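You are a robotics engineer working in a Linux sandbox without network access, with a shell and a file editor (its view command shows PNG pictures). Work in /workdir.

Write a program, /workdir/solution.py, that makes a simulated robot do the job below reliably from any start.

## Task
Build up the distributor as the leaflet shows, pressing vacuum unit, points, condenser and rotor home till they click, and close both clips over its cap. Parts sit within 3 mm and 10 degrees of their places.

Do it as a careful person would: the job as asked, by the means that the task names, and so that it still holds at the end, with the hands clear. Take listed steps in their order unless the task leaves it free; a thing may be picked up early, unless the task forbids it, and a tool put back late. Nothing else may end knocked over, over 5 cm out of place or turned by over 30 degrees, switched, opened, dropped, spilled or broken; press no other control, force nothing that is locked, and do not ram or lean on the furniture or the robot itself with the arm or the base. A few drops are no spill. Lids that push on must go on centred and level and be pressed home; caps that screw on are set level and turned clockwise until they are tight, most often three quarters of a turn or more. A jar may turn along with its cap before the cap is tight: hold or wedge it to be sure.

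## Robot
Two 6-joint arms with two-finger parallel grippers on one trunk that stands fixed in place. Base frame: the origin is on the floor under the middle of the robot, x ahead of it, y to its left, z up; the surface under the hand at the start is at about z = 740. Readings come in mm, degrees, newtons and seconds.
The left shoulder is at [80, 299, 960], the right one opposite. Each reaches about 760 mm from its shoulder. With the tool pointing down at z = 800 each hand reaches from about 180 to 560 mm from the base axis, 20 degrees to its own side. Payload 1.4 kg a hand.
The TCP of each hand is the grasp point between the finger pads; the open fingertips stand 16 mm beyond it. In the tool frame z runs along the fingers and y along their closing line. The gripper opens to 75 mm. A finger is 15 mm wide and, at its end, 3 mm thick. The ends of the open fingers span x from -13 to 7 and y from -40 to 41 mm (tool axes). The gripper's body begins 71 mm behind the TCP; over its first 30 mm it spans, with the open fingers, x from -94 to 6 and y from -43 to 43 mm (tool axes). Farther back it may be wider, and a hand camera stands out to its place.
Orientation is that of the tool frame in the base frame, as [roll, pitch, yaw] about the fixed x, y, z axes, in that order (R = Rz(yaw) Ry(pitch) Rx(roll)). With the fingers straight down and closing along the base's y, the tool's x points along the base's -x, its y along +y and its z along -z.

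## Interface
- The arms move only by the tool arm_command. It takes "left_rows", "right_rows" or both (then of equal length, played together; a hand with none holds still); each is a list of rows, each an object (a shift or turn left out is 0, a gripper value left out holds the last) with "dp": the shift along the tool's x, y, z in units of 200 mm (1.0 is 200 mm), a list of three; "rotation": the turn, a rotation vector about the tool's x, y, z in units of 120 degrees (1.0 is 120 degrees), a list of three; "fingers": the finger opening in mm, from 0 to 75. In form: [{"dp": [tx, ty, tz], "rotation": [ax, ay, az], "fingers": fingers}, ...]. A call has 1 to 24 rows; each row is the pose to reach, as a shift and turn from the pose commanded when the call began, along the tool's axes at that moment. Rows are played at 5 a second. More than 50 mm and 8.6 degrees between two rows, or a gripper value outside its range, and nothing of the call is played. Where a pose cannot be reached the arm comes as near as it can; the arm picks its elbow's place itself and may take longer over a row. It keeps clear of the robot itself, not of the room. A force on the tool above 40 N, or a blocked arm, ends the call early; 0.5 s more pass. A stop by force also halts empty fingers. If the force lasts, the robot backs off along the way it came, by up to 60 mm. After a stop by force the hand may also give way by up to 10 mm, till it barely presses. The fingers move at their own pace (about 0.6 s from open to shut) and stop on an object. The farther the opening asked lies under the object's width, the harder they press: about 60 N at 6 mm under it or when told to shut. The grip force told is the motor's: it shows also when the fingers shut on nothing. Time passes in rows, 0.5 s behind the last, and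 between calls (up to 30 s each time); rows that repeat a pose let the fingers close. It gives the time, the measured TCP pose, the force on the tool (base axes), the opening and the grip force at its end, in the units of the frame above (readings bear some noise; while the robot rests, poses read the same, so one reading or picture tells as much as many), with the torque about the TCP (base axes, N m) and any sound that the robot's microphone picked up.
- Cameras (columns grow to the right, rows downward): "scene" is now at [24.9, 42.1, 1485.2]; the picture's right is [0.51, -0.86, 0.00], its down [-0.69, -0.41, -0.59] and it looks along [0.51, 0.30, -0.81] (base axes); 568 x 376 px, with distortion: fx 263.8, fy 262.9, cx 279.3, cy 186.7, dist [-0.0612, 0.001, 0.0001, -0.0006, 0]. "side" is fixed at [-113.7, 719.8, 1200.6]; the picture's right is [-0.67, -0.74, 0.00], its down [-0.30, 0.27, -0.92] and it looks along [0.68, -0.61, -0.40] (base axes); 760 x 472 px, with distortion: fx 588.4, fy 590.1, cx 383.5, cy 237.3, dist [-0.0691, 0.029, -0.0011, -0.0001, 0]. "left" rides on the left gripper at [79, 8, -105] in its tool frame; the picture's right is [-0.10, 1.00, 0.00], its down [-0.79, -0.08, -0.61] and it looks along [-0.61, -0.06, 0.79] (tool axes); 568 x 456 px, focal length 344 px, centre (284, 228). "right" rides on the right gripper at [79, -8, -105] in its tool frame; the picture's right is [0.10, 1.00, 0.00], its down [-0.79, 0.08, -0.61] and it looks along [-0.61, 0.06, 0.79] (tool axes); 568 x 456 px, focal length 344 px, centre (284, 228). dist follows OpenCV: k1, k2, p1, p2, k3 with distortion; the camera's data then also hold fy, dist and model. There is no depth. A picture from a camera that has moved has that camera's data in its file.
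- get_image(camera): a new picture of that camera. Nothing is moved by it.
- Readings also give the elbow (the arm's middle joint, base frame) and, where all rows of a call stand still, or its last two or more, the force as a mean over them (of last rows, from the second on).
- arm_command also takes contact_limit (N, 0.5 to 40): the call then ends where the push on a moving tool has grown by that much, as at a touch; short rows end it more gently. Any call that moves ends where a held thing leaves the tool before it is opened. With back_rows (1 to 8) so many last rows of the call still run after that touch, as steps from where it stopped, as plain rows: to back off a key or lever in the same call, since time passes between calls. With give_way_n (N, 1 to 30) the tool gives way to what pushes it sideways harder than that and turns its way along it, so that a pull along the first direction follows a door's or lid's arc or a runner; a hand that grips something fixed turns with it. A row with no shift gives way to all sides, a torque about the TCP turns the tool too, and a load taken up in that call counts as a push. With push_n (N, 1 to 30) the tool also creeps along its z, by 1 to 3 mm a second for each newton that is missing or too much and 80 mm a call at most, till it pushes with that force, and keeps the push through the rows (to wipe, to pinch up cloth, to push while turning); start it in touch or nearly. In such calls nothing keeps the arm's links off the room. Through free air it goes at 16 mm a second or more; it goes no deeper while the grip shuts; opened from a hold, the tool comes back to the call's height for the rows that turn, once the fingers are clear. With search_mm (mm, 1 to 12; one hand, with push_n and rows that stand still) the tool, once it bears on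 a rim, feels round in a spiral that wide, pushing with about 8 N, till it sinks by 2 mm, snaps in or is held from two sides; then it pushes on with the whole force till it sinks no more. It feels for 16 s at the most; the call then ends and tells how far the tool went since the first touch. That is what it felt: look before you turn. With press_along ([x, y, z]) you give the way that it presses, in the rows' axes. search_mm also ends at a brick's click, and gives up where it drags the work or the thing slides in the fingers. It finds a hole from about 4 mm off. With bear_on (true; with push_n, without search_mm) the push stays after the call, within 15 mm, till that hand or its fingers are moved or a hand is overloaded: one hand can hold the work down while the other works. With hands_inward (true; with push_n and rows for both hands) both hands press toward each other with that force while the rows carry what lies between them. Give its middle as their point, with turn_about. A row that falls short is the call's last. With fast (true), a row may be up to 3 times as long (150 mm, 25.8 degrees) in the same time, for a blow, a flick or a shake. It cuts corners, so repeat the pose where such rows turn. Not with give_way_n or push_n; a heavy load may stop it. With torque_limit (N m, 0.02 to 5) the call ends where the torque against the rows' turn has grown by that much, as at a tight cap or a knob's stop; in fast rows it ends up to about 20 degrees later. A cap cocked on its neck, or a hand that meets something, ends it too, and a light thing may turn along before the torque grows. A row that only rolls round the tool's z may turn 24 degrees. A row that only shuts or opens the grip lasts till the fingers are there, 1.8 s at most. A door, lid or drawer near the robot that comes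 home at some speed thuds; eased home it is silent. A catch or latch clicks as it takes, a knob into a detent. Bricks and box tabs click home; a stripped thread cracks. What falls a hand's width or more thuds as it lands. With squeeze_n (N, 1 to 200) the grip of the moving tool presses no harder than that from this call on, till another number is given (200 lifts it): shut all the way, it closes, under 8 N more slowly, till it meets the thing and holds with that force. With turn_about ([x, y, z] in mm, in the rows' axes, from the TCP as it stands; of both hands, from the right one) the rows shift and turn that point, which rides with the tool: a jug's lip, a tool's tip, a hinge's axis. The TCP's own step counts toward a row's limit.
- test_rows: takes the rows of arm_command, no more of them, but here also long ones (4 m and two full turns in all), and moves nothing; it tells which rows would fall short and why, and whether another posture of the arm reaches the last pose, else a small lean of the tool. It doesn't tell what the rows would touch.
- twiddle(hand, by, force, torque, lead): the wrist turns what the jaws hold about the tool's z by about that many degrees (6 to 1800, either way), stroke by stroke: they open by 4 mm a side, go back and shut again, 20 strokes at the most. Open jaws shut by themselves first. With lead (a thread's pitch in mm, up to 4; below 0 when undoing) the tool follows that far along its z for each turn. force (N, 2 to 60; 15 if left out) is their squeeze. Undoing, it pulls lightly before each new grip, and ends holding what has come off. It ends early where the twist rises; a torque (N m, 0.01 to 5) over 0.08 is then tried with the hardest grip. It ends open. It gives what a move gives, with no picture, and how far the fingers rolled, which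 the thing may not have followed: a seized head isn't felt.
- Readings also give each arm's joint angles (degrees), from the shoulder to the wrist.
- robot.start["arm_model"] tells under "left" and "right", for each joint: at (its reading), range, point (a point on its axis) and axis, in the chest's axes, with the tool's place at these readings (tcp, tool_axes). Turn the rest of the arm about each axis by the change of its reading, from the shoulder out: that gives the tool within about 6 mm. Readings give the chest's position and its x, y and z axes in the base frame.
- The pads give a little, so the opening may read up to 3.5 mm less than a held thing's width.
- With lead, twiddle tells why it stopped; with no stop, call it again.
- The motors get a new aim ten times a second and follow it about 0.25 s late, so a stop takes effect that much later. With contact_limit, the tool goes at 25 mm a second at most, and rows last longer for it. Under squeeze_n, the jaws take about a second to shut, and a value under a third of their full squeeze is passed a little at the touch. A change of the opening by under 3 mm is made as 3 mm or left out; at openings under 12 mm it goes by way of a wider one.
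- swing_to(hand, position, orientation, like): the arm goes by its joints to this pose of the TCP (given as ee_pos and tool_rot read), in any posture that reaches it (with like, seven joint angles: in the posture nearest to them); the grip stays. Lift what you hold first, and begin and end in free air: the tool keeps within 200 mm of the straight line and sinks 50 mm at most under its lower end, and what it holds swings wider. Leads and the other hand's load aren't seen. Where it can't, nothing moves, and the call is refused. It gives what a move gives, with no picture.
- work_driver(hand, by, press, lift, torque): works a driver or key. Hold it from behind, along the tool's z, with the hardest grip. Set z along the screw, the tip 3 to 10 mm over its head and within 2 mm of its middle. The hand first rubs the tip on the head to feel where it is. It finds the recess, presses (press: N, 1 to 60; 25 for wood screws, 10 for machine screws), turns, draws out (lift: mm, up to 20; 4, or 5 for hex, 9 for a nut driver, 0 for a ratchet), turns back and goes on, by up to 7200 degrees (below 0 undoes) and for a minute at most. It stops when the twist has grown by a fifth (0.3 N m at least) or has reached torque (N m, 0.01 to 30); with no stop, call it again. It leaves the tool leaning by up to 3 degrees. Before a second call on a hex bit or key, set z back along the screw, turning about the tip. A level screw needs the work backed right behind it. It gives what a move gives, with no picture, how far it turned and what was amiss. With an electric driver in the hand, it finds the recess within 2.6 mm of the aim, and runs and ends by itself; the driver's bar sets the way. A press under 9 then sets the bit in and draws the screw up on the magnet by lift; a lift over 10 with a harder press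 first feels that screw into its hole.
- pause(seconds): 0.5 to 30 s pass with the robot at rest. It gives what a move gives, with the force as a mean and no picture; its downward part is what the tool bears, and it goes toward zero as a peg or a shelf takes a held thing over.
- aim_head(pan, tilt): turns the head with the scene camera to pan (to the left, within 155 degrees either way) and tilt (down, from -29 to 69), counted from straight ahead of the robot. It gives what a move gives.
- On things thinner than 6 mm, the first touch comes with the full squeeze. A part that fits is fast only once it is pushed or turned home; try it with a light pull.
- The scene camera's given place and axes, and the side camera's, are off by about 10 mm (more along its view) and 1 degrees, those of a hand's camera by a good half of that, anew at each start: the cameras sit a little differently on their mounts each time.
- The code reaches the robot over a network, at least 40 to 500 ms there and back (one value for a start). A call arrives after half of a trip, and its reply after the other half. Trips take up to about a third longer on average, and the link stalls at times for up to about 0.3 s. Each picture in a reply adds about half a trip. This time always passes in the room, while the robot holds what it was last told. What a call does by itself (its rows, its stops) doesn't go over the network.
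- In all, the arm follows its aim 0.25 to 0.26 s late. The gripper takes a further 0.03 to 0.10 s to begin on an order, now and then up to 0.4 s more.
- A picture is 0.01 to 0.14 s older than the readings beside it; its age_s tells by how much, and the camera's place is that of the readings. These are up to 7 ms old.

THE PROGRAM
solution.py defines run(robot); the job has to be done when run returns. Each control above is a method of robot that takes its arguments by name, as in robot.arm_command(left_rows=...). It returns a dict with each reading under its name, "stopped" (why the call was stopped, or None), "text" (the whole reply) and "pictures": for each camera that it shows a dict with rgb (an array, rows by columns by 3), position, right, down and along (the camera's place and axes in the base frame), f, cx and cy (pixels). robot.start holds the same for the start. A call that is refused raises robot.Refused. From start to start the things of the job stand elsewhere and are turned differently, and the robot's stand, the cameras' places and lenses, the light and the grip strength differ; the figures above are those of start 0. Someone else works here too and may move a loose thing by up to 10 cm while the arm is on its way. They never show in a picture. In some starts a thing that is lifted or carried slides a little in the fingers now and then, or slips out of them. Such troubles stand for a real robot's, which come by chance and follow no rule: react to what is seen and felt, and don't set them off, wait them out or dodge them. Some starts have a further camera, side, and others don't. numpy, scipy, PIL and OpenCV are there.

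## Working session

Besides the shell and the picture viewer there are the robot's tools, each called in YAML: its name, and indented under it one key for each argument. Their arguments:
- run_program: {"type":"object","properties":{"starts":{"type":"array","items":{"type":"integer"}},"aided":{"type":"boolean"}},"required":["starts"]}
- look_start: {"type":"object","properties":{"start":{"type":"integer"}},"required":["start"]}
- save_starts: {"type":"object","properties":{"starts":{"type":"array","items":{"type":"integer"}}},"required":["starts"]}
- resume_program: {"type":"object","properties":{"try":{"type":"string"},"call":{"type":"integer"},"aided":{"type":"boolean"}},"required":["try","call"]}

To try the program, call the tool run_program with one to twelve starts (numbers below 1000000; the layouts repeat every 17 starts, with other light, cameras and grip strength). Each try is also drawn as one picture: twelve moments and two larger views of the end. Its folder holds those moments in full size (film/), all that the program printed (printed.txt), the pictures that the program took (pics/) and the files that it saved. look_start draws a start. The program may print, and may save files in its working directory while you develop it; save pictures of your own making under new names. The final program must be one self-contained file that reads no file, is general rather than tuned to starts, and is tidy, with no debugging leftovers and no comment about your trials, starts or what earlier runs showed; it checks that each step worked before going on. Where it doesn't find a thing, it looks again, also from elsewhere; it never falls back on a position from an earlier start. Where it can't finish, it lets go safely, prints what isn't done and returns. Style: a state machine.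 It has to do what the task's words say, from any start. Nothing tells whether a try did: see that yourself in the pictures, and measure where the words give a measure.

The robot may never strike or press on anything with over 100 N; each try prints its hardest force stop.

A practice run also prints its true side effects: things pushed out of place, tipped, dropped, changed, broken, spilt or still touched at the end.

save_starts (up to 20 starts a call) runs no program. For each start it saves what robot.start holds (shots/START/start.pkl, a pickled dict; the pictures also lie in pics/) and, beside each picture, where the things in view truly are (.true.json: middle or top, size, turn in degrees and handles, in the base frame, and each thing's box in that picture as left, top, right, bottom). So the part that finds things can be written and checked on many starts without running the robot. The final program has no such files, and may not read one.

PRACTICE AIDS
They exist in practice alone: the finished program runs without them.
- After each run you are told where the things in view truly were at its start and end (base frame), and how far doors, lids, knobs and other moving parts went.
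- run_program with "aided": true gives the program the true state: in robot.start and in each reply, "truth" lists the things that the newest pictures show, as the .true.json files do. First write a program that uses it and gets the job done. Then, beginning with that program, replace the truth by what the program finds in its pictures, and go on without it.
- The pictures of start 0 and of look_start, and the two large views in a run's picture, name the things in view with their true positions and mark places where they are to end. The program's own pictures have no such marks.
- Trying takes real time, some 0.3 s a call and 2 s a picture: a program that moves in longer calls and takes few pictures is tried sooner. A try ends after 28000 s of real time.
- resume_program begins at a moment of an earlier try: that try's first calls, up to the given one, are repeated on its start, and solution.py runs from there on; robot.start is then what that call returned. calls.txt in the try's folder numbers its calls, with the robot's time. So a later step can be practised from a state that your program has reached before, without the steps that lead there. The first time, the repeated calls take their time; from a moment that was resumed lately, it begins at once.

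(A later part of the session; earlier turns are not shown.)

run_program:
  starts: [226,237,238,239,240,241,242,243,244,245,246,247]

```text
start 226: the program ran to its end; ended at 1301 s after 537 calls; force stops 0; side effects: none; picture: runs/073_start226/film.png
truly, at the start (base frame, mm): breaker plate middle [452.0, 23.0, 749.0], turned 99.0 degrees; distributor shaft middle [502.0, 331.0, 762.0], turned 47.0 degrees; advance weight middle [311.0, 51.0, 744.0], turned -68.0 degrees; advance weight middle [465.0, -100.0, 744.0], turned -167.0 degrees; distributor cap middle [611.0, -119.0, 790.0], turned 76.0 degrees; vacuum unit middle [349.0, 314.0, 763.0], turned -86.0 degrees; breaker points middle [419.0, 244.0, 747.0], turned 126.0 degrees; condenser middle [406.0, 453.0, 748.0], turned 147.0 degrees; rotor middle [619.0, 120.0, 749.0], turned -78.0 degrees; right spring clip middle [513.0, 94.0, 812.0], turned to 75.0 degrees (shut 0.0, open 75.0); left spring clip middle [513.0, 257.0, 812.0], turned to 75.0 degrees (shut 0.0, open 75.0)
truly, at the end (base frame, mm): breaker plate middle [509.0, 175.0, 823.0], turned -90.0 degrees; distributor shaft middle [513.0, 175.0, 821.0], turned -89.0 degrees; advance weight middle [501.0, 190.0, 850.0], turned 87.0 degrees; advance weight middle [524.0, 162.0, 850.0], turned -88.0 degrees; distributor cap middle [512.0, 176.0, 868.0], turned 90.0 degrees; vacuum unit middle [451.0, 175.0, 794.0], turned -90.0 degrees; breaker points middle [513.0, 201.0, 826.0], turned -90.0 degrees; condenser middle [513.0, 149.0, 826.0], turned -90.0 degrees; rotor middle [513.0, 166.0, 867.0], turned -89.0 degrees; brass thrust washer middle [398.0, -435.0, 744.0], turned -90.0 degrees; zinc anode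 middle [398.0, -510.0, 747.0], turned -90.0 degrees; left spring clip middle [513.0, 232.0, 832.0], turned to -0.0 degrees (shut 0.0, open 75.0); new propeller middle [523.0, -500.0, 757.0], turned -90.0 degrees
truly, parts that move: right spring clip turns from 0 (shut) to 75 (open) degrees: 75 at the start, -0 to 75 on the way, 0 at the end; left spring clip turns from 0 (shut) to 75 (open) degrees: 75 at the start, -0 to 75 on the way, -0 at the end
Setback: the weight is not between the fingers
The distributor is built up and both clips are closed.

start 237: the program ran to its end; ended at 1208 s after 553 calls; force stops 0; side effects: none; picture: runs/073_start237/film.png
truly, at the start (base frame, mm): breaker plate middle [603.0, 518.0, 749.0], turned 104.0 degrees; distributor shaft middle [463.0, 11.0, 762.0], turned -94.0 degrees; advance weight middle [411.0, 104.0, 744.0], turned -4.0 degrees; advance weight middle [343.0, -40.0, 744.0], turned -26.0 degrees; distributor cap middle [558.0, -148.0, 790.0], turned -157.0 degrees; vacuum unit middle [375.0, 366.0, 763.0], turned -58.0 degrees; breaker points middle [458.0, 544.0, 747.0], turned 74.0 degrees; condenser middle [361.0, 441.0, 748.0], turned 54.0 degrees; rotor middle [331.0, 95.0, 749.0], turned 14.0 degrees; brass thrust washer middle [398.0, -435.0, 744.0], turned -90.0 degrees; zinc anode middle [398.0, -510.0, 747.0], turned -90.0 degrees; new propeller middle [523.0, -500.0, 757.0], turned -90.0 degrees; left spring clip middle [513.0, 256.0, 812.0], turned to 75.0 degrees (shut 0.0, open 75.0); right spring clip middle [513.0, 94.0, 812.0], turned to 75.0 degrees (shut 0.0, open 75.0)
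truly, at the end (base frame, mm): breaker plate middle [509.0, 175.0, 823.0], turned -91.0 degrees; distributor shaft middle [513.0, 176.0, 821.0], turned -85.0 degrees; advance weight middle [526.0, 163.0, 850.0], turned -89.0 degrees; advance weight middle [501.0, 188.0, 851.0], turned 94.0 degrees; distributor cap middle [514.0, 175.0, 868.0], turned 90.0 degrees; vacuum unit middle [451.0, 175.0, 794.0], turned -90.0 degrees; breaker points middle [514.0, 201.0, 826.0], turned -92.0 degrees; condenser middle [513.0, 149.0, 826.0], turned -91.0 degrees; rotor middle [513.0, 166.0, 867.0], turned -89.0 degrees; brass thrust washer middle [398.0, -435.0, 744.0], turned -90.0 degrees; zinc anode middle [398.0, -510.0, 747.0], turned -90.0 degrees; left spring clip middle [513.0, 231.0, 832.0], turned to -0.0 degrees (shut 0.0, open 75.0); new propeller middle [523.0, -500.0, 757.0], turned -90.0 degrees; jerky middle [408.0, 730.0, 750.0], turned 0.0 degrees
truly, parts that move: left spring clip turns from 0 (shut) to 75 (open) degrees: 75 at the start, -0 to 75 on the way, -0 at the end; right spring clip turns from 0 (shut) to 75 (open) degrees: 75 at the start, -0 to 75 on the way, -0 at the end; green gift box inner wall turns from 90 (shut) to 0 (open) degrees: -0 at the start, -0 to -0 on the way, -0 at the end; green gift box wall top turns from 90 (shut) to 0 (open) degrees: -0 at the start, -0 to -0 on the way, -0 at the end; green gift box front wall turns from 90 (shut) to 0 (open) degrees: -0 at the start, -0 to -0 on the way, -0 at the end; green gift box left front ear turns from 90 (shut) to 0 (open) degrees: -0 at the start, -0 to -0 on the way, -0 at the end; green gift box right front ear turns from 90 (shut) to 0 (open) degrees: -0 at the start, -0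 to -0 on the way, -0 at the end
Setback: the points is not between the fingers
The distributor is built up and both clips are closed.

start 238: the program ran to its end; ended at 1495 s after 564 calls; force stops 0; side effects: none; picture: runs/073_start238/film.png
truly, at the start (base frame, mm): breaker plate middle [429.0, 418.0, 749.0], turned 0.0 degrees; distributor shaft middle [379.0, 137.0, 762.0], turned 63.0 degrees; advance weight middle [577.0, 300.0, 744.0], turned -10.0 degrees; advance weight middle [571.0, 90.0, 744.0], turned -10.0 degrees; distributor cap middle [418.0, -71.0, 790.0], turned -145.0 degrees; vacuum unit middle [373.0, 313.0, 763.0], turned -110.0 degrees; breaker points middle [519.0, 464.0, 747.0], turned 4.0 degrees; condenser middle [306.0, 320.0, 748.0], turned 35.0 degrees; rotor middle [441.0, 41.0, 749.0], turned 94.0 degrees; brass thrust washer middle [398.0, -435.0, 744.0], turned -90.0 degrees; zinc anode middle [398.0, -510.0, 747.0], turned -90.0 degrees; left spring clip middle [513.0, 256.0, 812.0], turned to 75.0 degrees (shut 0.0, open 75.0); new propeller middle [523.0, -500.0, 757.0], turned -90.0 degrees; right spring clip middle [513.0, 94.0, 812.0], turned to 75.0 degrees (shut 0.0, open 75.0)
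truly, at the end (base frame, mm): breaker plate middle [509.0, 175.0, 823.0], turned -89.0 degrees; distributor shaft middle [513.0, 175.0, 821.0], turned 91.0 degrees; advance weight middle [502.0, 187.0, 851.0], turned 93.0 degrees; distributor cap middle [513.0, 176.0, 868.0], turned -90.0 degrees; vacuum unit middle [451.0, 175.0, 794.0], turned -90.0 degrees; breaker points middle [513.0, 201.0, 826.0], turned -90.0 degrees; condenser middle [513.0, 149.0, 826.0], turned 90.0 degrees; rotor middle [513.0, 166.0, 867.0], turned -91.0 degrees; brass thrust washer middle [398.0, -435.0, 744.0], turned -90.0 degrees; zinc anode middle [398.0, -510.0, 747.0], turned -90.0 degrees; left spring clip middle [513.0, 231.0, 832.0], turned to -0.0 degrees (shut 0.0, open 75.0); new propeller middle [523.0, -500.0, 757.0], turned -90.0 degrees; jerky middle [408.0, 730.0, 750.0], turned 0.0 degrees
truly, parts that move: left spring clip turns from 0 (shut) to 75 (open) degrees: 75 at the start, -0 to 75 on the way, -0 at the end; right spring clip turns from 0 (shut) to 75 (open) degrees: 75 at the start, -0 to 75 on the way, -0 at the end; green gift box inner wall turns from 90 (shut) to 0 (open) degrees: -0 at the start, -0 to -0 on the way, -0 at the end
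Setback: the fingers do not get round the weight
Setback: the fingers do not get round the weight
Setback: the fingers do not get round the weight
Setback: the fingers did not close on the weight as they should
Setback: the fingers did not close on the weight as they should
Setback: no way was found to seat the weight
The distributor is built up and both clips are closed.

start 239: the program ran to its end; ended at 1302 s after 576 calls; force stops 0; side effects: none; picture: runs/073_start239/film.png
truly, at the start (base frame, mm): breaker plate middle [619.0, 206.0, 749.0], turned -92.0 degrees; distributor shaft middle [433.0, 30.0, 762.0], turned -88.0 degrees; advance weight middle [599.0, 395.0, 744.0], turned -115.0 degrees; advance weight middle [544.0, 66.0, 744.0], turned 132.0 degrees; distributor cap middle [444.0, -189.0, 790.0], turned -174.0 degrees; vacuum unit middle [321.0, 315.0, 763.0], turned -98.0 degrees; breaker points middle [427.0, 166.0, 747.0], turned -8.0 degrees; condenser middle [465.0, 346.0, 748.0], turned -9.0 degrees; rotor middle [371.0, 137.0, 749.0], turned -162.0 degrees; brass thrust washer middle [398.0, -435.0, 744.0], turned -90.0 degrees; left spring clip middle [513.0, 256.0, 812.0], turned to 75.0 degrees (shut 0.0, open 75.0); zinc anode middle [398.0, -510.0, 747.0], turned -90.0 degrees; right spring clip middle [513.0, 94.0, 812.0], turned to 75.0 degrees (shut 0.0, open 75.0); new propeller middle [523.0, -500.0, 757.0], turned -90.0 degrees
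truly, at the end (base frame, mm): breaker plate middle [509.0, 175.0, 823.0], turned -89.0 degrees; distributor shaft middle [513.0, 175.0, 821.0], turned 93.0 degrees; advance weight middle [500.0, 189.0, 851.0], turned 89.0 degrees; advance weight middle [525.0, 162.0, 850.0], turned -91.0 degrees; distributor cap middle [513.0, 175.0, 868.0], turned -89.0 degrees; vacuum unit middle [451.0, 175.0, 794.0], turned -90.0 degrees; breaker points middle [512.0, 201.0, 826.0], turned -89.0 degrees; condenser middle [514.0, 149.0, 826.0], turned -89.0 degrees; rotor middle [513.0, 166.0, 867.0], turned -90.0 degrees; brass thrust washer middle [398.0, -435.0, 744.0], turned -90.0 degrees; zinc anode middle [398.0, -510.0, 747.0], turned -90.0 degrees; left spring clip middle [513.0, 231.0, 832.0], turned to 0.0 degrees (shut 0.0, open 75.0); new propeller middle [523.0, -500.0, 757.0], turned -90.0 degrees
truly, parts that move: left spring clip turns from 0 (shut) to 75 (open) degrees: 75 at the start, -0 to 75 on the way, 0 at the end; right spring clip turns from 0 (shut) to 75 (open) degrees: 75 at the start, -0 to 75 on the way, 0 at the end; green gift box inner wall turns from 90 (shut) to 0 (open) degrees: -0 at the start, -0 to -0 on the way, -0 at the end
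Setback: the left arm was stopped: stopped in row 6 (left hand): the held thing left the tool; the commanded pose is now the measured one
Setback: the left arm was stopped: stopped in row 6 (left hand): the held thing left the tool; the commanded pose is now the measured one
Setback: the left arm was stopped: stopped in row 5 (left hand): the held thing left the tool; the commanded pose is now the measured one
The distributor is built up and both clips are closed.

start 240: the program ran to its end; ended at 1287 s after 529 calls; force stops 0; side effects: none; picture: runs/073_start240/film.png
truly, at the start (base frame, mm): breaker plate middle [394.0, 172.0, 749.0], turned 64.0 degrees; distributor shaft middle [362.0, -277.0, 762.0], turned -99.0 degrees; advance weight middle [378.0, -79.0, 744.0], turned 79.0 degrees; advance weight middle [478.0, -227.0, 744.0], turned -37.0 degrees; distributor cap middle [402.0, -398.0, 790.0], turned -102.0 degrees; vacuum unit middle [335.0, 39.0, 763.0], turned -110.0 degrees; breaker points middle [565.0, -24.0, 747.0], turned -86.0 degrees; condenser middle [540.0, 64.0, 748.0], turned 83.0 degrees; rotor middle [317.0, -117.0, 749.0], turned -102.0 degrees; right spring clip middle [463.0, -156.0, 812.0], turned to 75.0 degrees (shut 0.0, open 75.0); left spring clip middle [463.0, 7.0, 812.0], turned to 75.0 degrees (shut 0.0, open 75.0)
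truly, at the end (base frame, mm): breaker plate middle [459.0, -75.0, 823.0], turned -90.0 degrees; distributor shaft middle [463.0, -75.0, 821.0], turned -92.0 degrees; advance weight middle [474.0, -88.0, 850.0], turned -93.0 degrees; advance weight middle [453.0, -61.0, 850.0], turned 88.0 degrees; distributor cap middle [463.0, -75.0, 868.0], turned -89.0 degrees; vacuum unit middle [402.0, -75.0, 794.0], turned -90.0 degrees; breaker points middle [463.0, -49.0, 826.0], turned -91.0 degrees; condenser middle [463.0, -101.0, 826.0], turned 89.0 degrees; rotor middle [464.0, -84.0, 867.0], turned -85.0 degrees; jerky middle [358.0, 480.0, 750.0], turned 0.0 degrees; green gift box left front ear middle [310.0, 654.0, 741.0], turned to -0.0 degrees (shut 90.0, open 0.0); green gift box inner wall middle [423.0, 594.0, 741.0], turned to -0.0 degrees (shut 90.0, open 0.0); brass thrust washer middle [348.0, -685.0, 744.0], turned -90.0 degrees; green gift box wall top middle [423.0, 623.0, 741.0], turned to -0.0 degrees (shut 90.0, open 0.0); smoked cheese middle [513.0, 480.0, 751.0], turned 0.0 degrees; green gift box front wall middle [423.0, 653.0, 741.0], turned to -0.0 degrees (shut 90.0, open 0.0)
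truly, parts that move: right spring clip turns from 0 (shut) to 75 (open) degrees: 75 at the start, -0 to 75 on the way, 0 at the end; left spring clip turns from 0 (shut) to 75 (open) degrees: 75 at the start, -0 to 75 on the way, -0 at the end; green gift box inner wall turns from 90 (shut) to 0 (open) degrees: -0 at the start, -0 to -0 on the way, -0 at the end; green gift box wall top turns from 90 (shut) to 0 (open) degrees: -0 at the start, -0 to -0 on the way, -0 at the end; green gift box left front ear turns from 90 (shut) to 0 (open) degrees: -0 at the start, -0 to -0 on the way, -0 at the end; green gift box front wall turns from 90 (shut) to 0 (open) degrees: -0 at the start, -0 to -0 on the way, -0 at the end
Setback: the left arm was stopped: stopped in row 7 (left hand): the held thing left the tool; the commanded pose is now the measured one
The distributor is built up and both clips are closed.

start 241: the program ran to its end; ended at 1306 s after 527 calls; force stops 0; side effects: none; picture: runs/073_start241/film.png
truly, at the start (base frame, mm): breaker plate middle [328.0, -244.0, 749.0], turned 73.0 degrees; distributor shaft middle [381.0, -463.0, 762.0], turned -88.0 degrees; advance weight middle [552.0, -394.0, 744.0], turned -153.0 degrees; advance weight middle [418.0, -291.0, 744.0], turned 76.0 degrees; distributor cap middle [221.0, -477.0, 790.0], turned -105.0 degrees; vacuum unit middle [496.0, -79.0, 763.0], turned -117.0 degrees; breaker points middle [724.0, -183.0, 747.0], turned -75.0 degrees; condenser middle [694.0, -261.0, 748.0], turned -20.0 degrees; rotor middle [276.0, -608.0, 749.0], turned -27.0 degrees; right spring clip middle [429.0, -367.0, 812.0], turned to 75.0 degrees (shut 0.0, open 75.0);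 left spring clip middle [544.0, -252.0, 812.0], turned to 75.0 degrees (shut 0.0, open 75.0)
truly, at the end (base frame, mm): breaker plate middle [484.0, -307.0, 823.0], turned -134.0 degrees; distributor shaft middle [487.0, -310.0, 821.0], turned 45.0 degrees; advance weight middle [489.0, -293.0, 851.0], turned 44.0 degrees; advance weight middle [485.0, -327.0, 850.0], turned -134.0 degrees; distributor cap middle [486.0, -310.0, 868.0], turned -135.0 degrees; vacuum unit middle [443.0, -266.0, 794.0], turned -135.0 degrees; breaker points middle [504.0, -291.0, 826.0], turned -134.0 degrees; condenser middle [469.0, -328.0, 826.0], turned 46.0 degrees; rotor middle [480.0, -316.0, 867.0], turned -134.0 degrees; right spring clip middle [447.0, -350.0, 832.0], turned to 0.0 degrees (shut 0.0, open 75.0); left spring clip middle [526.0, -270.0, 832.0], turned to -0.0 degrees (shut 0.0, open 75.0); brass thrust washer middle [-26.0, -660.0, 744.0], turned -135.0 degrees
truly, parts that move: right spring clip turns from 0 (shut) to 75 (open) degrees: 75 at the start, -0 to 75 on the way, 0 at the end; left spring clip turns from 0 (shut) to 75 (open) degrees: 75 at the start, -0 to 75 on the way, -0 at the end
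The distributor is built up and both clips are closed.

start 242: the program ran to its end; ended at 1568 s after 701 calls; force stops 0; side effects: none; picture: runs/073_start242/film.png
truly, at the start (base frame, mm): breaker plate middle [256.0, 61.0, 749.0], turned 56.0 degrees; distributor shaft middle [355.0, -79.0, 762.0], turned 32.0 degrees; advance weight middle [384.0, -300.0, 744.0], turned 70.0 degrees; advance weight middle [406.0, -226.0, 744.0], turned -147.0 degrees; distributor cap middle [649.0, -316.0, 790.0], turned 119.0 degrees; vacuum unit middle [395.0, 190.0, 763.0], turned -72.0 degrees; breaker points middle [419.0, 285.0, 747.0], turned 0.0 degrees; condenser middle [521.0, 125.0, 748.0], turned 48.0 degrees; rotor middle [343.0, 54.0, 749.0], turned -88.0 degrees; right spring clip middle [463.0, -56.0, 812.0], turned to 75.0 degrees (shut 0.0, open 75.0); left spring clip middle [463.0, 107.0, 812.0], turned to 75.0 degrees (shut 0.0, open 75.0); distributor leaflet middle [682.0, 48.0, 873.0], turned -85.0 degrees
truly, at the end (base frame, mm): breaker plate middle [459.0, 25.0, 823.0], turned -89.0 degrees; distributor shaft middle [463.0, 25.0, 821.0], turned -92.0 degrees; advance weight middle [452.0, 38.0, 851.0], turned 88.0 degrees; advance weight middle [473.0, 11.0, 850.0], turned -93.0 degrees; distributor cap middle [463.0, 25.0, 868.0], turned 90.0 degrees; vacuum unit middle [401.0, 25.0, 794.0], turned -90.0 degrees; breaker points middle [463.0, 51.0, 826.0], turned -90.0 degrees; rotor middle [463.0, 16.0, 867.0], turned -90.0 degrees; jerky middle [358.0, 580.0, 750.0], turned 0.0 degrees; brass thrust washer middle [348.0, -585.0, 744.0], turned -90.0 degrees; zinc anode middle [348.0, -660.0, 747.0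], turned -90.0 degrees; smoked cheese middle [513.0, 580.0, 751.0], turned 0.0 degrees; green gift box left front ear middle [310.0, 754.0, 741.0], turned to -0.0 degrees (shut 90.0, open 0.0); green gift box inner wall middle [423.0, 694.0, 741.0], turned to -0.0 degrees (shut 90.0, open 0.0); new propeller middle [473.0, -650.0, 757.0], turned -90.0 degrees
truly, parts that move: right spring clip turns from 0 (shut) to 75 (open) degrees: 75 at the start, -0 to 75 on the way, 0 at the end; left spring clip turns from 0 (shut) to 75 (open) degrees: 75 at the start, -0 to 75 on the way, -0 at the end; green gift box left front ear turns from 90 (shut) to 0 (open) degrees: -0 at the start, -0 to -0 on the way, -0 at the end; green gift box inner wall turns from 90 (shut) to 0 (open) degrees: -0 at the start, -0 to -0 on the way, -0 at the end; green gift box front wall turns from 90 (shut) to 0 (open) degrees: -0 at the start, -0 to -0 on the way, -0 at the end; green gift box wall top turns from 90 (shut) to 0 (open) degrees: -0 at the start, -0 to -0 on the way, -0 at the end
Setback: the left arm cannot reach a pose
Setback: the left arm cannot reach a pose
Setback: the weight does not go in
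Setback: the left arm was stopped: stopped in row 4 (left hand): the held thing left the tool; the commanded pose is now the measured one
Setback: the fingers do not get round the weight
Setback: the fingers do not get round the weight
The distributor is built up and both clips are closed.

start 243: the program ran to its end; ended at 1071 s after 431 calls; force stops 0; side effects: none; picture: runs/073_start243/film.png
truly, at the start (base frame, mm): breaker plate middle [452.0, 23.0, 749.0], turned 99.0 degrees; distributor shaft middle [502.0, 331.0, 762.0], turned 47.0 degrees; advance weight middle [311.0, 51.0, 744.0], turned -68.0 degrees; advance weight middle [465.0, -100.0, 744.0], turned -167.0 degrees; distributor cap middle [611.0, -120.0, 790.0], turned 76.0 degrees; vacuum unit middle [349.0, 314.0, 763.0], turned -86.0 degrees; breaker points middle [419.0, 244.0, 747.0], turned 126.0 degrees; condenser middle [407.0, 453.0, 748.0], turned 147.0 degrees; rotor middle [619.0, 120.0, 749.0], turned -78.0 degrees; left spring clip middle [513.0, 256.0, 812.0], turned to 75.0 degrees (shut 0.0, open 75.0); right spring clip middle [513.0, 94.0, 812.0], turned to 75.0 degrees (shut 0.0, open 75.0)
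truly, at the end (base frame, mm): breaker plate middle [509.0, 175.0, 823.0], turned -89.0 degrees; distributor shaft middle [513.0, 175.0, 821.0], turned -86.0 degrees; advance weight middle [501.0, 188.0, 850.0], turned 89.0 degrees; advance weight middle [525.0, 162.0, 850.0], turned -85.0 degrees; distributor cap middle [611.0, -120.0, 790.0], turned 76.0 degrees; vacuum unit middle [451.0, 175.0, 794.0], turned -90.0 degrees; breaker points middle [513.0, 201.0, 826.0], turned -90.0 degrees; condenser middle [513.0, 149.0, 826.0], turned -90.0 degrees; rotor middle [640.0, 67.0, 749.0], turned -11.0 degrees; brass thrust washer middle [398.0, -435.0, 744.0], turned -90.0 degrees; zinc anode middle [398.0, -510.0, 747.0], turned -90.0 degrees; left spring clip middle [513.0, 256.0, 812.0], turned to 75.0 degrees (shut 0.0, open 75.0); new propeller middle [523.0, -500.0, 757.0], turned -90.0 degrees
truly, parts that move: left spring clip turns from 0 (shut) to 75 (open) degrees: 75 at the start, 75 to 75 on the way, 75 at the end; right spring clip turns from 0 (shut) to 75 (open) degrees: 75 at the start, 75 to 75 on the way, 75 at the end; green gift box inner wall turns from 90 (shut) to 0 (open) degrees: -0 at the start, -0 to -0 on the way, -0 at the end
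Setback: the fingers did not close on the rotor as they should
Setback: no way was found to seat the rotor
Setback: no way was found to seat the rotor
Setback: no way was found to seat the rotor
Setback: no way was found to seat the rotor
Setback: no way was found to seat the rotor
Setback: no way was found to seat the rotor
Setback: no way was found to seat the rotor
Setback: no way was found to seat the rotor
Setback: no way was found to seat the rotor
Setback: no way was found to seat the rotor
Not done: rotor, cap, clip, clip

start 244: the program ran to its end; ended at 1134 s after 511 calls; force stops 1, the hardest at 40 N; side effects: none; picture: runs/073_start244/film.png
truly, at the start (base frame, mm): breaker plate middle [350.0, 252.0, 749.0], turned 50.0 degrees; distributor shaft middle [393.0, 87.0, 762.0], turned -140.0 degrees; advance weight middle [401.0, -22.0, 744.0], turned 149.0 degrees; advance weight middle [384.0, 57.0, 744.0], turned -107.0 degrees; distributor cap middle [525.0, 42.0, 790.0], turned -122.0 degrees; vacuum unit middle [495.0, 347.0, 763.0], turned -116.0 degrees; breaker points middle [436.0, 281.0, 747.0], turned 13.0 degrees; condenser middle [408.0, 344.0, 748.0], turned -136.0 degrees; rotor middle [597.0, 280.0, 749.0], turned -49.0 degrees; brass thrust washer middle [398.0, -385.0, 744.0], turned -90.0 degrees; zinc anode middle [398.0, -460.0, 747.0], turned -90.0 degrees; left spring clip middle [513.0, 306.0, 812.0], turned to 75.0 degrees (shut 0.0, open 75.0); right spring clip middle [513.0, 144.0, 812.0], turned to 75.0 degrees (shut 0.0, open 75.0); new propeller middle [523.0, -450.0, 757.0], turned -90.0 degrees
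truly, at the end (base frame, mm): breaker plate middle [509.0, 225.0, 823.0], turned -89.0 degrees; distributor shaft middle [513.0, 225.0, 821.0], turned 91.0 degrees; advance weight middle [525.0, 211.0, 850.0], turned -93.0 degrees; advance weight middle [501.0, 239.0, 850.0], turned 88.0 degrees; distributor cap middle [512.0, 225.0, 868.0], turned -91.0 degrees; vacuum unit middle [451.0, 225.0, 794.0], turned -90.0 degrees; breaker points middle [512.0, 251.0, 826.0], turned -89.0 degrees; condenser middle [514.0, 199.0, 826.0], turned 91.0 degrees; rotor middle [513.0, 216.0, 867.0], turned -89.0 degrees; zinc anode middle [398.0, -460.0, 747.0], turned -90.0 degrees; brass thrust washer middle [398.0, -385.0, 744.0], turned -90.0 degrees; left spring clip middle [513.0, 281.0, 832.0], turned to -0.0 degrees (shut 0.0, open 75.0); new propeller middle [523.0, -450.0, 757.0], turned -90.0 degrees; right spring clip middle [513.0, 169.0, 832.0], turned to -0.0 degrees (shut 0.0, open 75.0)
truly, parts that move: left spring clip turns from 0 (shut) to 75 (open) degrees: 75 at the start, -0 to 75 on the way, -0 at the end; right spring clip turns from 0 (shut) to 75 (open) degrees: 75 at the start, -0 to 75 on the way, -0 at the end; green gift box inner wall turns from 90 (shut) to 0 (open) degrees: -0 at the start, -0 to -0 on the way, -0 at the end
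The distributor is built up and both clips are closed.

start 245: the program ran to its end; ended at 1241 s after 567 calls; force stops 0; side effects: none; picture: runs/073_start245/film.png
truly, at the start (base frame, mm): breaker plate middle [379.0, 177.0, 749.0], turned 141.0 degrees; distributor shaft middle [494.0, 19.0, 762.0], turned -162.0 degrees; advance weight middle [317.0, 79.0, 744.0], turned -57.0 degrees; advance weight middle [411.0, -110.0, 744.0], turned 47.0 degrees; distributor cap middle [662.0, -164.0, 790.0], turned -38.0 degrees; vacuum unit middle [399.0, 305.0, 763.0], turned -65.0 degrees; breaker points middle [509.0, 493.0, 747.0], turned -167.0 degrees; condenser middle [595.0, 304.0, 748.0], turned -122.0 degrees; rotor middle [610.0, 96.0, 749.0], turned 40.0 degrees; left spring clip middle [513.0, 257.0, 812.0], turned to 75.0 degrees (shut 0.0, open 75.0); right spring clip middle [513.0, 94.0, 812.0], turned to 75.0 degrees (shut 0.0, open 75.0)
truly, at the end (base frame, mm): breaker plate middle [509.0, 175.0, 823.0], turned -88.0 degrees; distributor shaft middle [513.0, 175.0, 821.0], turned 95.0 degrees; advance weight middle [500.0, 187.0, 851.0], turned 93.0 degrees; advance weight middle [526.0, 162.0, 850.0], turned -88.0 degrees; distributor cap middle [513.0, 176.0, 868.0], turned 91.0 degrees; vacuum unit middle [451.0, 175.0, 794.0], turned -90.0 degrees; breaker points middle [512.0, 201.0, 826.0], turned -88.0 degrees; condenser middle [514.0, 149.0, 826.0], turned 92.0 degrees; rotor middle [513.0, 166.0, 867.0], turned -89.0 degrees; brass thrust washer middle [398.0, -435.0, 744.0], turned -90.0 degrees; zinc anode middle [398.0, -510.0, 747.0], turned -90.0 degrees; left spring clip middle [513.0,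 232.0, 832.0], turned to -0.0 degrees (shut 0.0, open 75.0); new propeller middle [523.0, -500.0, 757.0], turned -90.0 degrees; jerky middle [408.0, 730.0, 750.0], turned 0.0 degrees
truly, parts that move: left spring clip turns from 0 (shut) to 75 (open) degrees: 75 at the start, -0 to 75 on the way, -0 at the end; right spring clip turns from 0 (shut) to 75 (open) degrees: 75 at the start, -0 to 75 on the way, 0 at the end; green gift box inner wall turns from 90 (shut) to 0 (open) degrees: -0 at the start, -0 to -0 on the way, -0 at the end
The distributor is built up and both clips are closed.

start 246: the program ran to its end; ended at 1080 s after 491 calls; force stops 0; side effects: none; picture: runs/073_start246/film.png
truly, at the start (base frame, mm): breaker plate middle [483.0, 243.0, 749.0], turned -45.0 degrees; distributor shaft middle [368.0, -78.0, 763.0], turned -125.0 degrees; advance weight middle [525.0, 7.0, 744.0], turned 177.0 degrees; advance weight middle [238.0, -88.0, 744.0], turned -144.0 degrees; distributor cap middle [337.0, -260.0, 790.0], turned -148.0 degrees; vacuum unit middle [283.0, 139.0, 763.0], turned -67.0 degrees; breaker points middle [327.0, 246.0, 747.0], turned -44.0 degrees; condenser middle [426.0, 469.0, 748.0], turned -103.0 degrees; rotor middle [526.0, -152.0, 749.0], turned 150.0 degrees; left spring clip middle [413.0, 157.0, 812.0], turned to 75.0 degrees (shut 0.0, open 75.0); right spring clip middle [413.0, -6.0, 812.0], turned to 75.0 degrees (shut 0.0, open 75.0); distributor leaflet middle [677.0, 75.0, 873.0], turned -90.0 degrees
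truly, at the end (base frame, mm): breaker plate middle [409.0, 75.0, 823.0], turned -90.0 degrees; distributor shaft middle [413.0, 75.0, 821.0], turned 90.0 degrees; advance weight middle [425.0, 61.0, 850.0], turned -91.0 degrees; advance weight middle [403.0, 88.0, 851.0], turned 91.0 degrees; distributor cap middle [412.0, 75.0, 868.0], turned 90.0 degrees; vacuum unit middle [351.0, 75.0, 794.0], turned -90.0 degrees; breaker points middle [413.0, 101.0, 826.0], turned -90.0 degrees; condenser middle [413.0, 49.0, 826.0], turned 90.0 degrees; rotor middle [413.0, 66.0, 867.0], turned -90.0 degrees; brass thrust washer middle [298.0, -535.0, 744.0], turned -90.0 degrees; zinc anode middle [298.0, -610.0, 747.0], turned -90.0 degrees; jerky middle [308.0, 630.0, 750.0], turned 0.0 degrees; new propeller middle [423.0, -600.0, 757.0], turned -90.0 degrees; left spring clip middle [413.0, 132.0, 832.0], turned to 0.0 degrees (shut 0.0, open 75.0); smoked cheese middle [463.0, 630.0, 751.0], turned 0.0 degrees; green gift box inner wall middle [373.0, 744.0, 741.0], turned to -0.0 degrees (shut 90.0, open 0.0)
truly, parts that move: left spring clip turns from 0 (shut) to 75 (open) degrees: 75 at the start, 0 to 75 on the way, 0 at the end; right spring clip turns from 0 (shut) to 75 (open) degrees: 75 at the start, -0 to 75 on the way, 0 at the end; green gift box inner wall turns from 90 (shut) to 0 (open) degrees: -0 at the start, -0 to -0 on the way, -0 at the end; green gift box front wall turns from 90 (shut) to 0 (open) degrees: -0 at the start, -0 to -0 on the way, -0 at the end; green gift box wall top turns from 90 (shut) to 0 (open) degrees: -0 at the start, -0 to -0 on the way, -0 at the end
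Setback: the cap is no longer where it was
The distributor is built up and both clips are closed.

start 247: the program ran to its end; ended at 505 s after 137 calls; force stops 0; side effects: none; picture: runs/073_start247/film.png
truly, at the start (base frame, mm): breaker plate middle [618.0, 75.0, 749.0], turned -171.0 degrees; distributor shaft middle [496.0, 262.0, 787.0], turned 164.0 degrees; advance weight middle [290.0, 121.0, 744.0], turned -87.0 degrees; advance weight middle [338.0, -113.0, 744.0], turned -5.0 degrees; distributor cap middle [377.0, 27.0, 790.0], turned -80.0 degrees; vacuum unit middle [326.0, 190.0, 763.0], turned -101.0 degrees; breaker points middle [644.0, 190.0, 747.0], turned 119.0 degrees; condenser middle [412.0, 211.0, 748.0], turned 140.0 degrees; rotor middle [511.0, -217.0, 749.0], turned -53.0 degrees; left spring clip middle [513.0, 207.0, 812.0], turned to 75.0 degrees (shut 0.0, open 75.0); right spring clip middle [513.0, 44.0, 812.0], turned to 75.0 degrees (shut 0.0, open 75.0)
truly, at the end (base frame, mm): breaker plate middle [621.0, 78.0, 749.0], turned 164.0 degrees; distributor shaft middle [496.0, 262.0, 787.0], turned 164.0 degrees; advance weight middle [290.0, 121.0, 744.0], turned -87.0 degrees; advance weight middle [338.0, -113.0, 744.0], turned -5.0 degrees; distributor cap middle [377.0, 27.0, 790.0], turned -80.0 degrees; vacuum unit middle [451.0, 125.0, 794.0], turned -90.0 degrees; breaker points middle [644.0, 190.0, 747.0], turned 119.0 degrees; condenser middle [412.0, 211.0, 748.0], turned 140.0 degrees; rotor middle [511.0, -217.0, 749.0], turned -53.0 degrees; brass thrust washer middle [398.0, -485.0, 744.0], turned -90.0 degrees; zinc anode middle [398.0, -560.0, 747.0], turned -90.0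 degrees; jerky middle [408.0, 680.0, 750.0], turned 0.0 degrees; new propeller middle [523.0, -550.0, 757.0], turned -90.0 degrees; left spring clip middle [513.0, 207.0, 812.0], turned to 75.0 degrees (shut 0.0, open 75.0)
truly, parts that move: left spring clip turns from 0 (shut) to 75 (open) degrees: 75 at the start, 75 to 75 on the way, 75 at the end; right spring clip turns from 0 (shut) to 75 (open) degrees: 75 at the start, 75 to 75 on the way, 75 at the end; green gift box inner wall turns from 90 (shut) to 0 (open) degrees: -0 at the start, -0 to -0 on the way, -0 at the end; green gift box wall top turns from 90 (shut) to 0 (open) degrees: -0 at the start, -0 to -0 on the way, -0 at the end
Setback: no way was found to seat the plate
Setback: no way was found to seat the plate
Setback: no way was found to seat the plate
Setback: no way was found to seat the plate
Setback: no way was found to seat the plate
Setback: no way was found to seat the plate
Setback: no way was found to seat the plate
Setback: no way was found to seat the plate
Setback: no way was found to seat the plate
Setback: no way was found to seat the plate
Not done: plate, points, condenser, shaft, weight, weight, rotor, cap, clip, clip
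```

View /workdir/runs/073_start247/film.png

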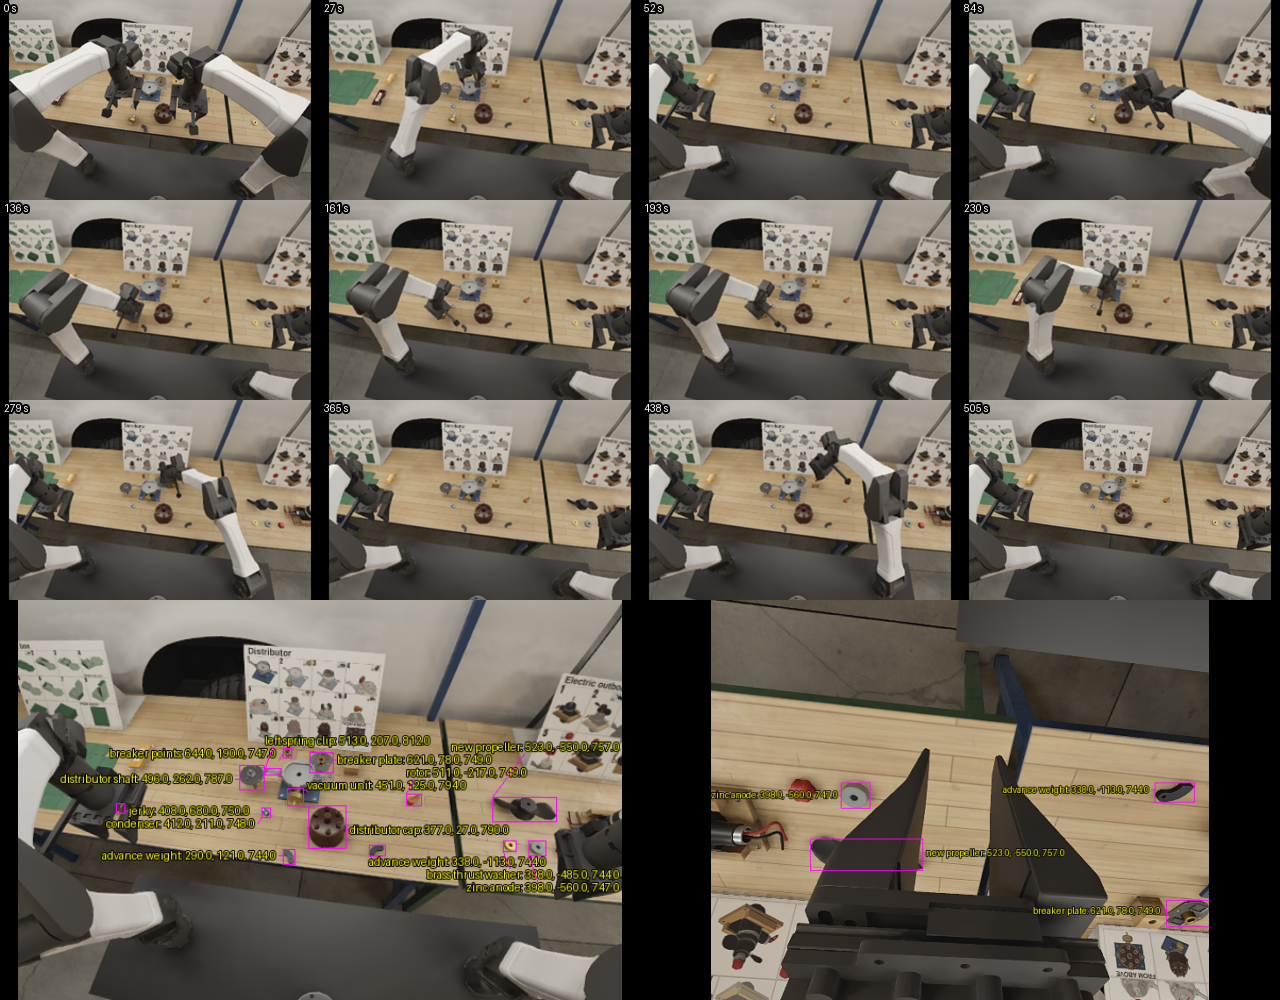

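```bash
cd /workdir && cat src/z_dev.py | sed -n 1,150p; cat lg.sh st.sh; ls runs/073_start247 runs/073_start247/pics | head -40
```

```text
# ---------------------------------------------------------------- development only
import pickle, sys, os, time, collections
np.set_printoptions(precision=2, suppress=True, linewidth=200)
LOG = open('log.txt', 'w', buffering=1)
DEV = dict(calls=0, pics=0, truth={}, t=0.0)
def note(*a): print(f"[{DEV['calls']} t{DEV['t']:.0f} p{DEV['pics']}]", *[np.round(x, 2) if isinstance(x, (float, np.ndarray)) else x for x in a], file=LOG)
class Tap:
    def __init__(s, robot): s.r = robot; s.start = robot.start; s.Refused = robot.Refused; s.f = open('tape.pkl', 'wb'); pickle.dump(('start', {}, dict(robot.start)), s.f)
    def __getattr__(s, name):
        def f(**k):
            r = getattr(s.r, name)(**k); DEV['calls'] += 1; DEV['t'] = r.get('t', DEV['t']); DEV['pics'] += name == 'get_image'
            pickle.dump((name, k, {a: b for a, b in r.items() if a != 'pictures' or name == 'get_image'}), s.f); s.f.flush()
            if 'truth' in r: DEV['truth'] = r['truth']
            if name == 'get_image': DEV['rgb'] = r['pictures'][k['camera']]['rgb']
            if name != 'get_image':
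                extra = [l for l in r['text'].split('\n') if not l.startswith(('left', 'right', 't:', 'chest', 'head'))]
                if r['stopped'] or r.get('heard') or 'out of reach' in r['text']: note('TEXT', r['stopped'], r.get('heard'), [l for l in extra if 'reach' in l], [l for l in r['text'].split('\n') if 'out of reach' in l])
            return r
        return f
_pinit = Picture.__init__
def pinit(s, d): _pinit(s, d); s.raw = d['rgb']; s.no = DEV['pics']; s.call = DEV['calls']
Picture.__init__ = pinit
os.makedirs('fits', exist_ok=True); FITS = open('fits.pkl', 'wb')
def shot(fit, label, size=220):
    pic = fit.picture; u = pic.project(carry(fit.frame, fit.mesh.points)); c = (u.min(0) + u.max(0)) / 2; h = (u.max(0) - u.min(0)).max() / 2 * 1.3 + 8; z = size / (2 * h)
    M = np.array([[-z, 0, size / 2 + z * c[0]], [0, -z, size / 2 + z * c[1]]]); im = cv2.warpAffine(np.ascontiguousarray(pic.raw[:, :, ::-1]), M, (size, size), flags=cv2.INTER_CUBIC)
    for p in fit.outline().pixels[::1 if z > 1.5 else 2]: cv2.circle(im, tuple(np.round((M @ [*p, 1]) * 8).astype(int)), 3, (0, 0, 255), -1, cv2.LINE_AA, 3)
    for k, t in enumerate((f'p{pic.no} {label}', f'{fit.support:.2f} {fit.colour:.2f} {fit.shown:.2f}')):
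        cv2.putText(im, t, (2, 12 + 13 * k), 0, .42, (0, 0, 0), 3); cv2.putText(im, t, (2, 12 + 13 * k), 0, .42, (0, 255, 255), 1)
    nm = lambda m: next((k.name for k in KINDS.values() if k.mesh is m), None) or float(m.points[1, 1] * 2 - 4)
    pickle.dump(dict(pic=pic.no, call=pic.call, kind=nm(fit.mesh), frame=fit.frame, others=[(nm(m), f) for m, f in fit.others], label=label, support=fit.support, colour=fit.colour, shown=fit.shown), FITS); FITS.flush()
    DEV['n'] = DEV.get('n', 0) + 1; cv2.imwrite(f"fits/{DEV['n']:03d}_p{pic.no:03d}_{label.replace(' ', '_')}.png", im)
_record = World.record
def record(s, view, thing, fit):
    before = step_between(inv(view.camera) @ thing.frame, fit.frame); _record(s, view, thing, fit); shot(fit, thing.kind.name[:6])
    note('  saw', view.arm.name[0], thing.kind.name, f'{fit.support:.2f} {fit.colour:.2f} {fit.shown:.2f}', 'at', thing.middle, 'miss', before, 'noise', view.noise, view.arm.slack[0])
World.record = record

def noted(s, view, fit):
    shot(fit, 'held'); L = view.arm.load; F = view.arm.mount @ fit.frame
    note('  held', L.kind.name, f'{fit.support:.2f} {fit.colour:.2f} {fit.shown:.2f}', 'vs prior', step_between(np.eye(4), F @ inv(L.prior)), 'open', view.arm.opening)
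Arm.force = property(lambda s: np.array(s.link.readings.get(f"{s.name}_mean force", s.reading("wrist_force"))))
_pl = Fit.plausible.fget
def pl(s): DEV['fit'] = s; return _pl(s)
Fit.plausible = property(pl)
_tl = World.track_load
def track_load(s, view, *g):
    ok = _tl(s, view, *g); noted(s, view, DEV['fit']); return ok
World.track_load = track_load
def truth_of(kind):
    KN = {WEIGHT: 'advance weight', PLATE: 'breaker plate', POINTS: 'breaker points', CONDENSER: 'condenser', CAP: 'distributor cap', SHAFT: 'distributor shaft', ROTOR: 'rotor', VACUUM: 'vacuum unit', CLIP: 'spring clip'}
    T = DEV['truth']; T = T.get('things', []) if isinstance(T, dict) else T
    return [(t['centre'], t.get('yaw'), t.get('tilt')) for t in T if KN[kind] in t['name']]
def miss_of(s): a = s.move.arm; return s.base_frame(s.seat)[:3, :3].T @ (a.tool @ a.load.frame - s.goal)[:3, 3]
_sight = Job.sight
def sight(s):
    _sight(s); a = s.move.arm
    note('  SIGHT miss', miss_of(s), 'rot', step_between(s.goal, a.tool @ a.load.frame)[3:].round(1), 'F', a.force, 'truth', truth_of(s.seat.kind))
Job.sight = sight
_bear = Arm.bear
def bear(s, stages, point):
    try: _bear(s, stages, point)
    finally: note('  push', round(norm(stages[0][1])), 'miss', (s.tool - s.tool_at(stages[0][0]) @ s.tweak)[:3, 3].round(1), 'F', s.force, 'clicks', s.link.clicks)
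Arm.bear = bear
_wiggle = Job.wiggle
def wiggle(s, *a):
    b = miss_of(s); _wiggle(s, *a); note('  wiggle', b.round(1), '->', miss_of(s).round(1), 'F', s.move.arm.force)
Job.wiggle = wiggle
_glide = Arm.glide
def glide(s, goal, *a, **k):
    _glide(s, goal, *a, **k); note('    glide', (s.tool - goal)[:3, 3].round(1), 'lag', (s.aim - s.joints - s.burden()).round(1))
Arm.glide = glide
KINDS = {k.name: k for k in globals().values() if isinstance(k, Kind)}
def freeze(o, memo):
    import copy
    if id(o) in memo: return memo[id(o)]
    if isinstance(o, Kind): return ('@kind', o.name)
    if isinstance(o, (Tap, Picture, Mesh)): return None
    if isinstance(o, np.ndarray): return None if o.dtype == np.uint8 and o.size > 50000 else o
    if isinstance(o, collections.Counter): return ('@counter', dict(o))
    if isinstance(o, list): r = memo[id(o)] = []; r += [freeze(x, memo) for x in o]; return r
    if isinstance(o, tuple): return tuple(freeze(x, memo) for x in o)
    if isinstance(o, dict): return ('@dict', [(freeze(k, memo), freeze(v, memo)) for k, v in o.items()])
    if globals().get(type(o).__name__) is type(o):
        r = memo[id(o)] = {'@class': type(o).__name__}; r.update({k: freeze(v, memo) for k, v in vars(o).items() if k not in ('readings', 'robot')}); return r
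    return o
def thaw(o, memo):
    if id(o) in memo: return memo[id(o)]
    if isinstance(o, list): r = memo[id(o)] = []; r += [thaw(x, memo) for x in o]; return r
    if isinstance(o, tuple):
        if len(o) == 2 and isinstance(o[0], str) and o[0].startswith('@'):
            return KINDS[o[1]] if o[0] == '@kind' else collections.Counter(o[1]) if o[0] == '@counter' else {thaw(k, memo): thaw(v, memo) for k, v in o[1]}
        return tuple(thaw(x, memo) for x in o)
    if isinstance(o, dict):
        r = memo[id(o)] = object.__new__(globals()[o['@class']]); vars(r).update({k: thaw(v, memo) for k, v in o.items() if k != '@class'}); return r
    return o
os.makedirs('ck', exist_ok=True)
def checkpoint(job, state):
    rd = {k: v for k, v in job.link.readings.items() if k != 'pictures'}
    pickle.dump((freeze(job, {}), state.__name__, {k: DEV[k] for k in ('calls', 'pics')}, rd), open(f"ck/{DEV['calls']}.pkl", 'wb'))
def restore(robot, run, call):
    import glob
    frozen, name, dev, rd = pickle.load(open((glob.glob(f'/workdir/runs/{run}/ck/{call}.pkl') or glob.glob(f'/workdir/runs/{run}*/ck/{call}.pkl'))[0], 'rb')); DEV.update(dev)
    job = thaw(frozen, {}); job.link.robot = robot; job.link.readings = rd; vars(job).setdefault('presses', list(PRESSES))
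    for k, v in vars(Job(type('R', (), dict(start=rd)))).items(): vars(job).setdefault(k, v)
    for a in job.arms:
        for k, v in vars(Arm(job.link, a.name)).items(): vars(a).setdefault(k, v)
    if not job.clips:
        job.clips = dict(zip((1, -1), job.world.find(CLIP)))
        for c in job.clips.values(): c.doubt = np.diag(CLIP_SPREAD ** 2)
    if job.move: vars(job.move).setdefault('part', job.part); vars(job.move.grasp).setdefault('shifted', False); vars(job.move).setdefault('shoved', False)
    return job, getattr(job, {'approach': 'choose', 'close_clips': 'choose', 'finish': 'choose'}.get(name, name))
def describe(job, state):
    m = job.move; txt = ''
    if state.__name__ in ('approach', 'line_up', 'set_down') and m:
        tl = lambda F: round(angle_between((F @ m.grasp.tool)[:3, 2], -UP) * -np.sign((F @ m.grasp.tool)[2, 0]))
        txt = f"{job.part.kind.name} {m.arm.name} tilt {tl(job.part.frame)}/{tl(m.goal)} w{m.grasp.width} cost {m.cost:.1f} final {m.final} firm {m.grasp.firm} shoved {m.shoved} from {job.part.middle} to {m.goal[:3, 3]}"
    note('STATE', state.__name__, txt)

def gallery(job, n=5):
    """extra close views of the assembly"""
    used = []
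    def worth(arm, joints):
        cam = arm.tool_at(joints) @ arm.mount; d = unit(cam[:3, 3] - point)
        return min([angle_between(d, u) for u in used] + [50]) / 8
    for k in range(n):
        point = carry(job.housing.frame, (-25 if job.step == 1 else 0, 0, 65 if job.step < 3 else 90))
        v = job.look_at(point, 175 if k % 2 == 0 else 210, None, worth) or job.look_at(point, 240, None, worth)
        if v:
            used.append(unit(v.camera[:3, 3] - point))
            for t in [job.housing] + job.seated: job.world.track(v, t)

_track = World.track
def track(s, view, thing):
    ok = _track(s, view, thing)
    if not ok:
        fit = s.fit(view, thing)
        if fit and fit.slide().shown >= 0.12: fit.settle(); note('  NOT SEEN', thing.kind.name, f'{fit.support:.2f} {fit.colour:.2f} {fit.shown:.2f}'); shot(fit, 'not')
    return ok
World.track = track

_ca = Crew.clip_angle
def clip_angle(s, view, side):
    a = _ca(s, view, side); note('  CLIP', side, a); return a
Crew.clip_angle = clip_angle
#!/bin/bash
# lg.sh RUN [pattern to drop]
F=/workdir/runs/$1/log.txt; [ -f $F ] || F=$(ls /workdir/runs/$1*/log.txt | head -1)
grep -v "${2:-saw . housing}" $F | sed -e 's/  */ /g' -e 's/\[ /[/g' -e 's/ noise.*//' -e 's/ t[0-9]* p/ p/' | cut -c1-190
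#!/bin/bash
# st.sh RUN... : one line per pick
for r in "$@"; do for d in /workdir/runs/${r}*; do echo "== $(basename $d)"; grep -h "STATE\|SETBACK\|TEXT\|Trace" $d/log.txt | awk '{c=$1; sub(/\[/,"",c); $1=$2=$3=""; $0=$0; if ($1=="STATE" && $2=="approach") { n=($3=="vacuum")?1:0; printf "\n%s %s %s %s:", c, $3,substr($(4+n),1,1),$(6+n)} else if ($1=="TEXT") { if ($2!="None") printf "STOP "; if ($0 ~ /snap|click/) printf "* "; if ($0 ~ /pop/) printf "POP "; if ($0 ~ /thud/) printf "THUD ";} else if ($1=="SETBACK") {$1=$2=""; printf "<%s:%s> ", c, $0} else if ($2 !~ /^(grip|convey|choose|release|check|line_up|recover)$/) printf "%s ", $2}'; echo; done; done
runs/073_start247:
calls.txt
film
film.png
pics
printed.txt
solution.py

runs/073_start247/pics:
000_left.json
000_left.png
000_right.json
000_right.png
000_scene.json
000_scene.png
000_side.json
000_side.png
006_left.json
006_left.png
009_left.json
009_left.png
013_left.json
013_left.png
016_left.json
016_left.png
019_left.json
019_left.png
025_right.json
025_right.png
028_right.json
028_right.png
032_right.json
032_right.png
035_right.json
035_right.png
040_left.json
040_left.png
044_left.json
044_left.png
046_left.json
```

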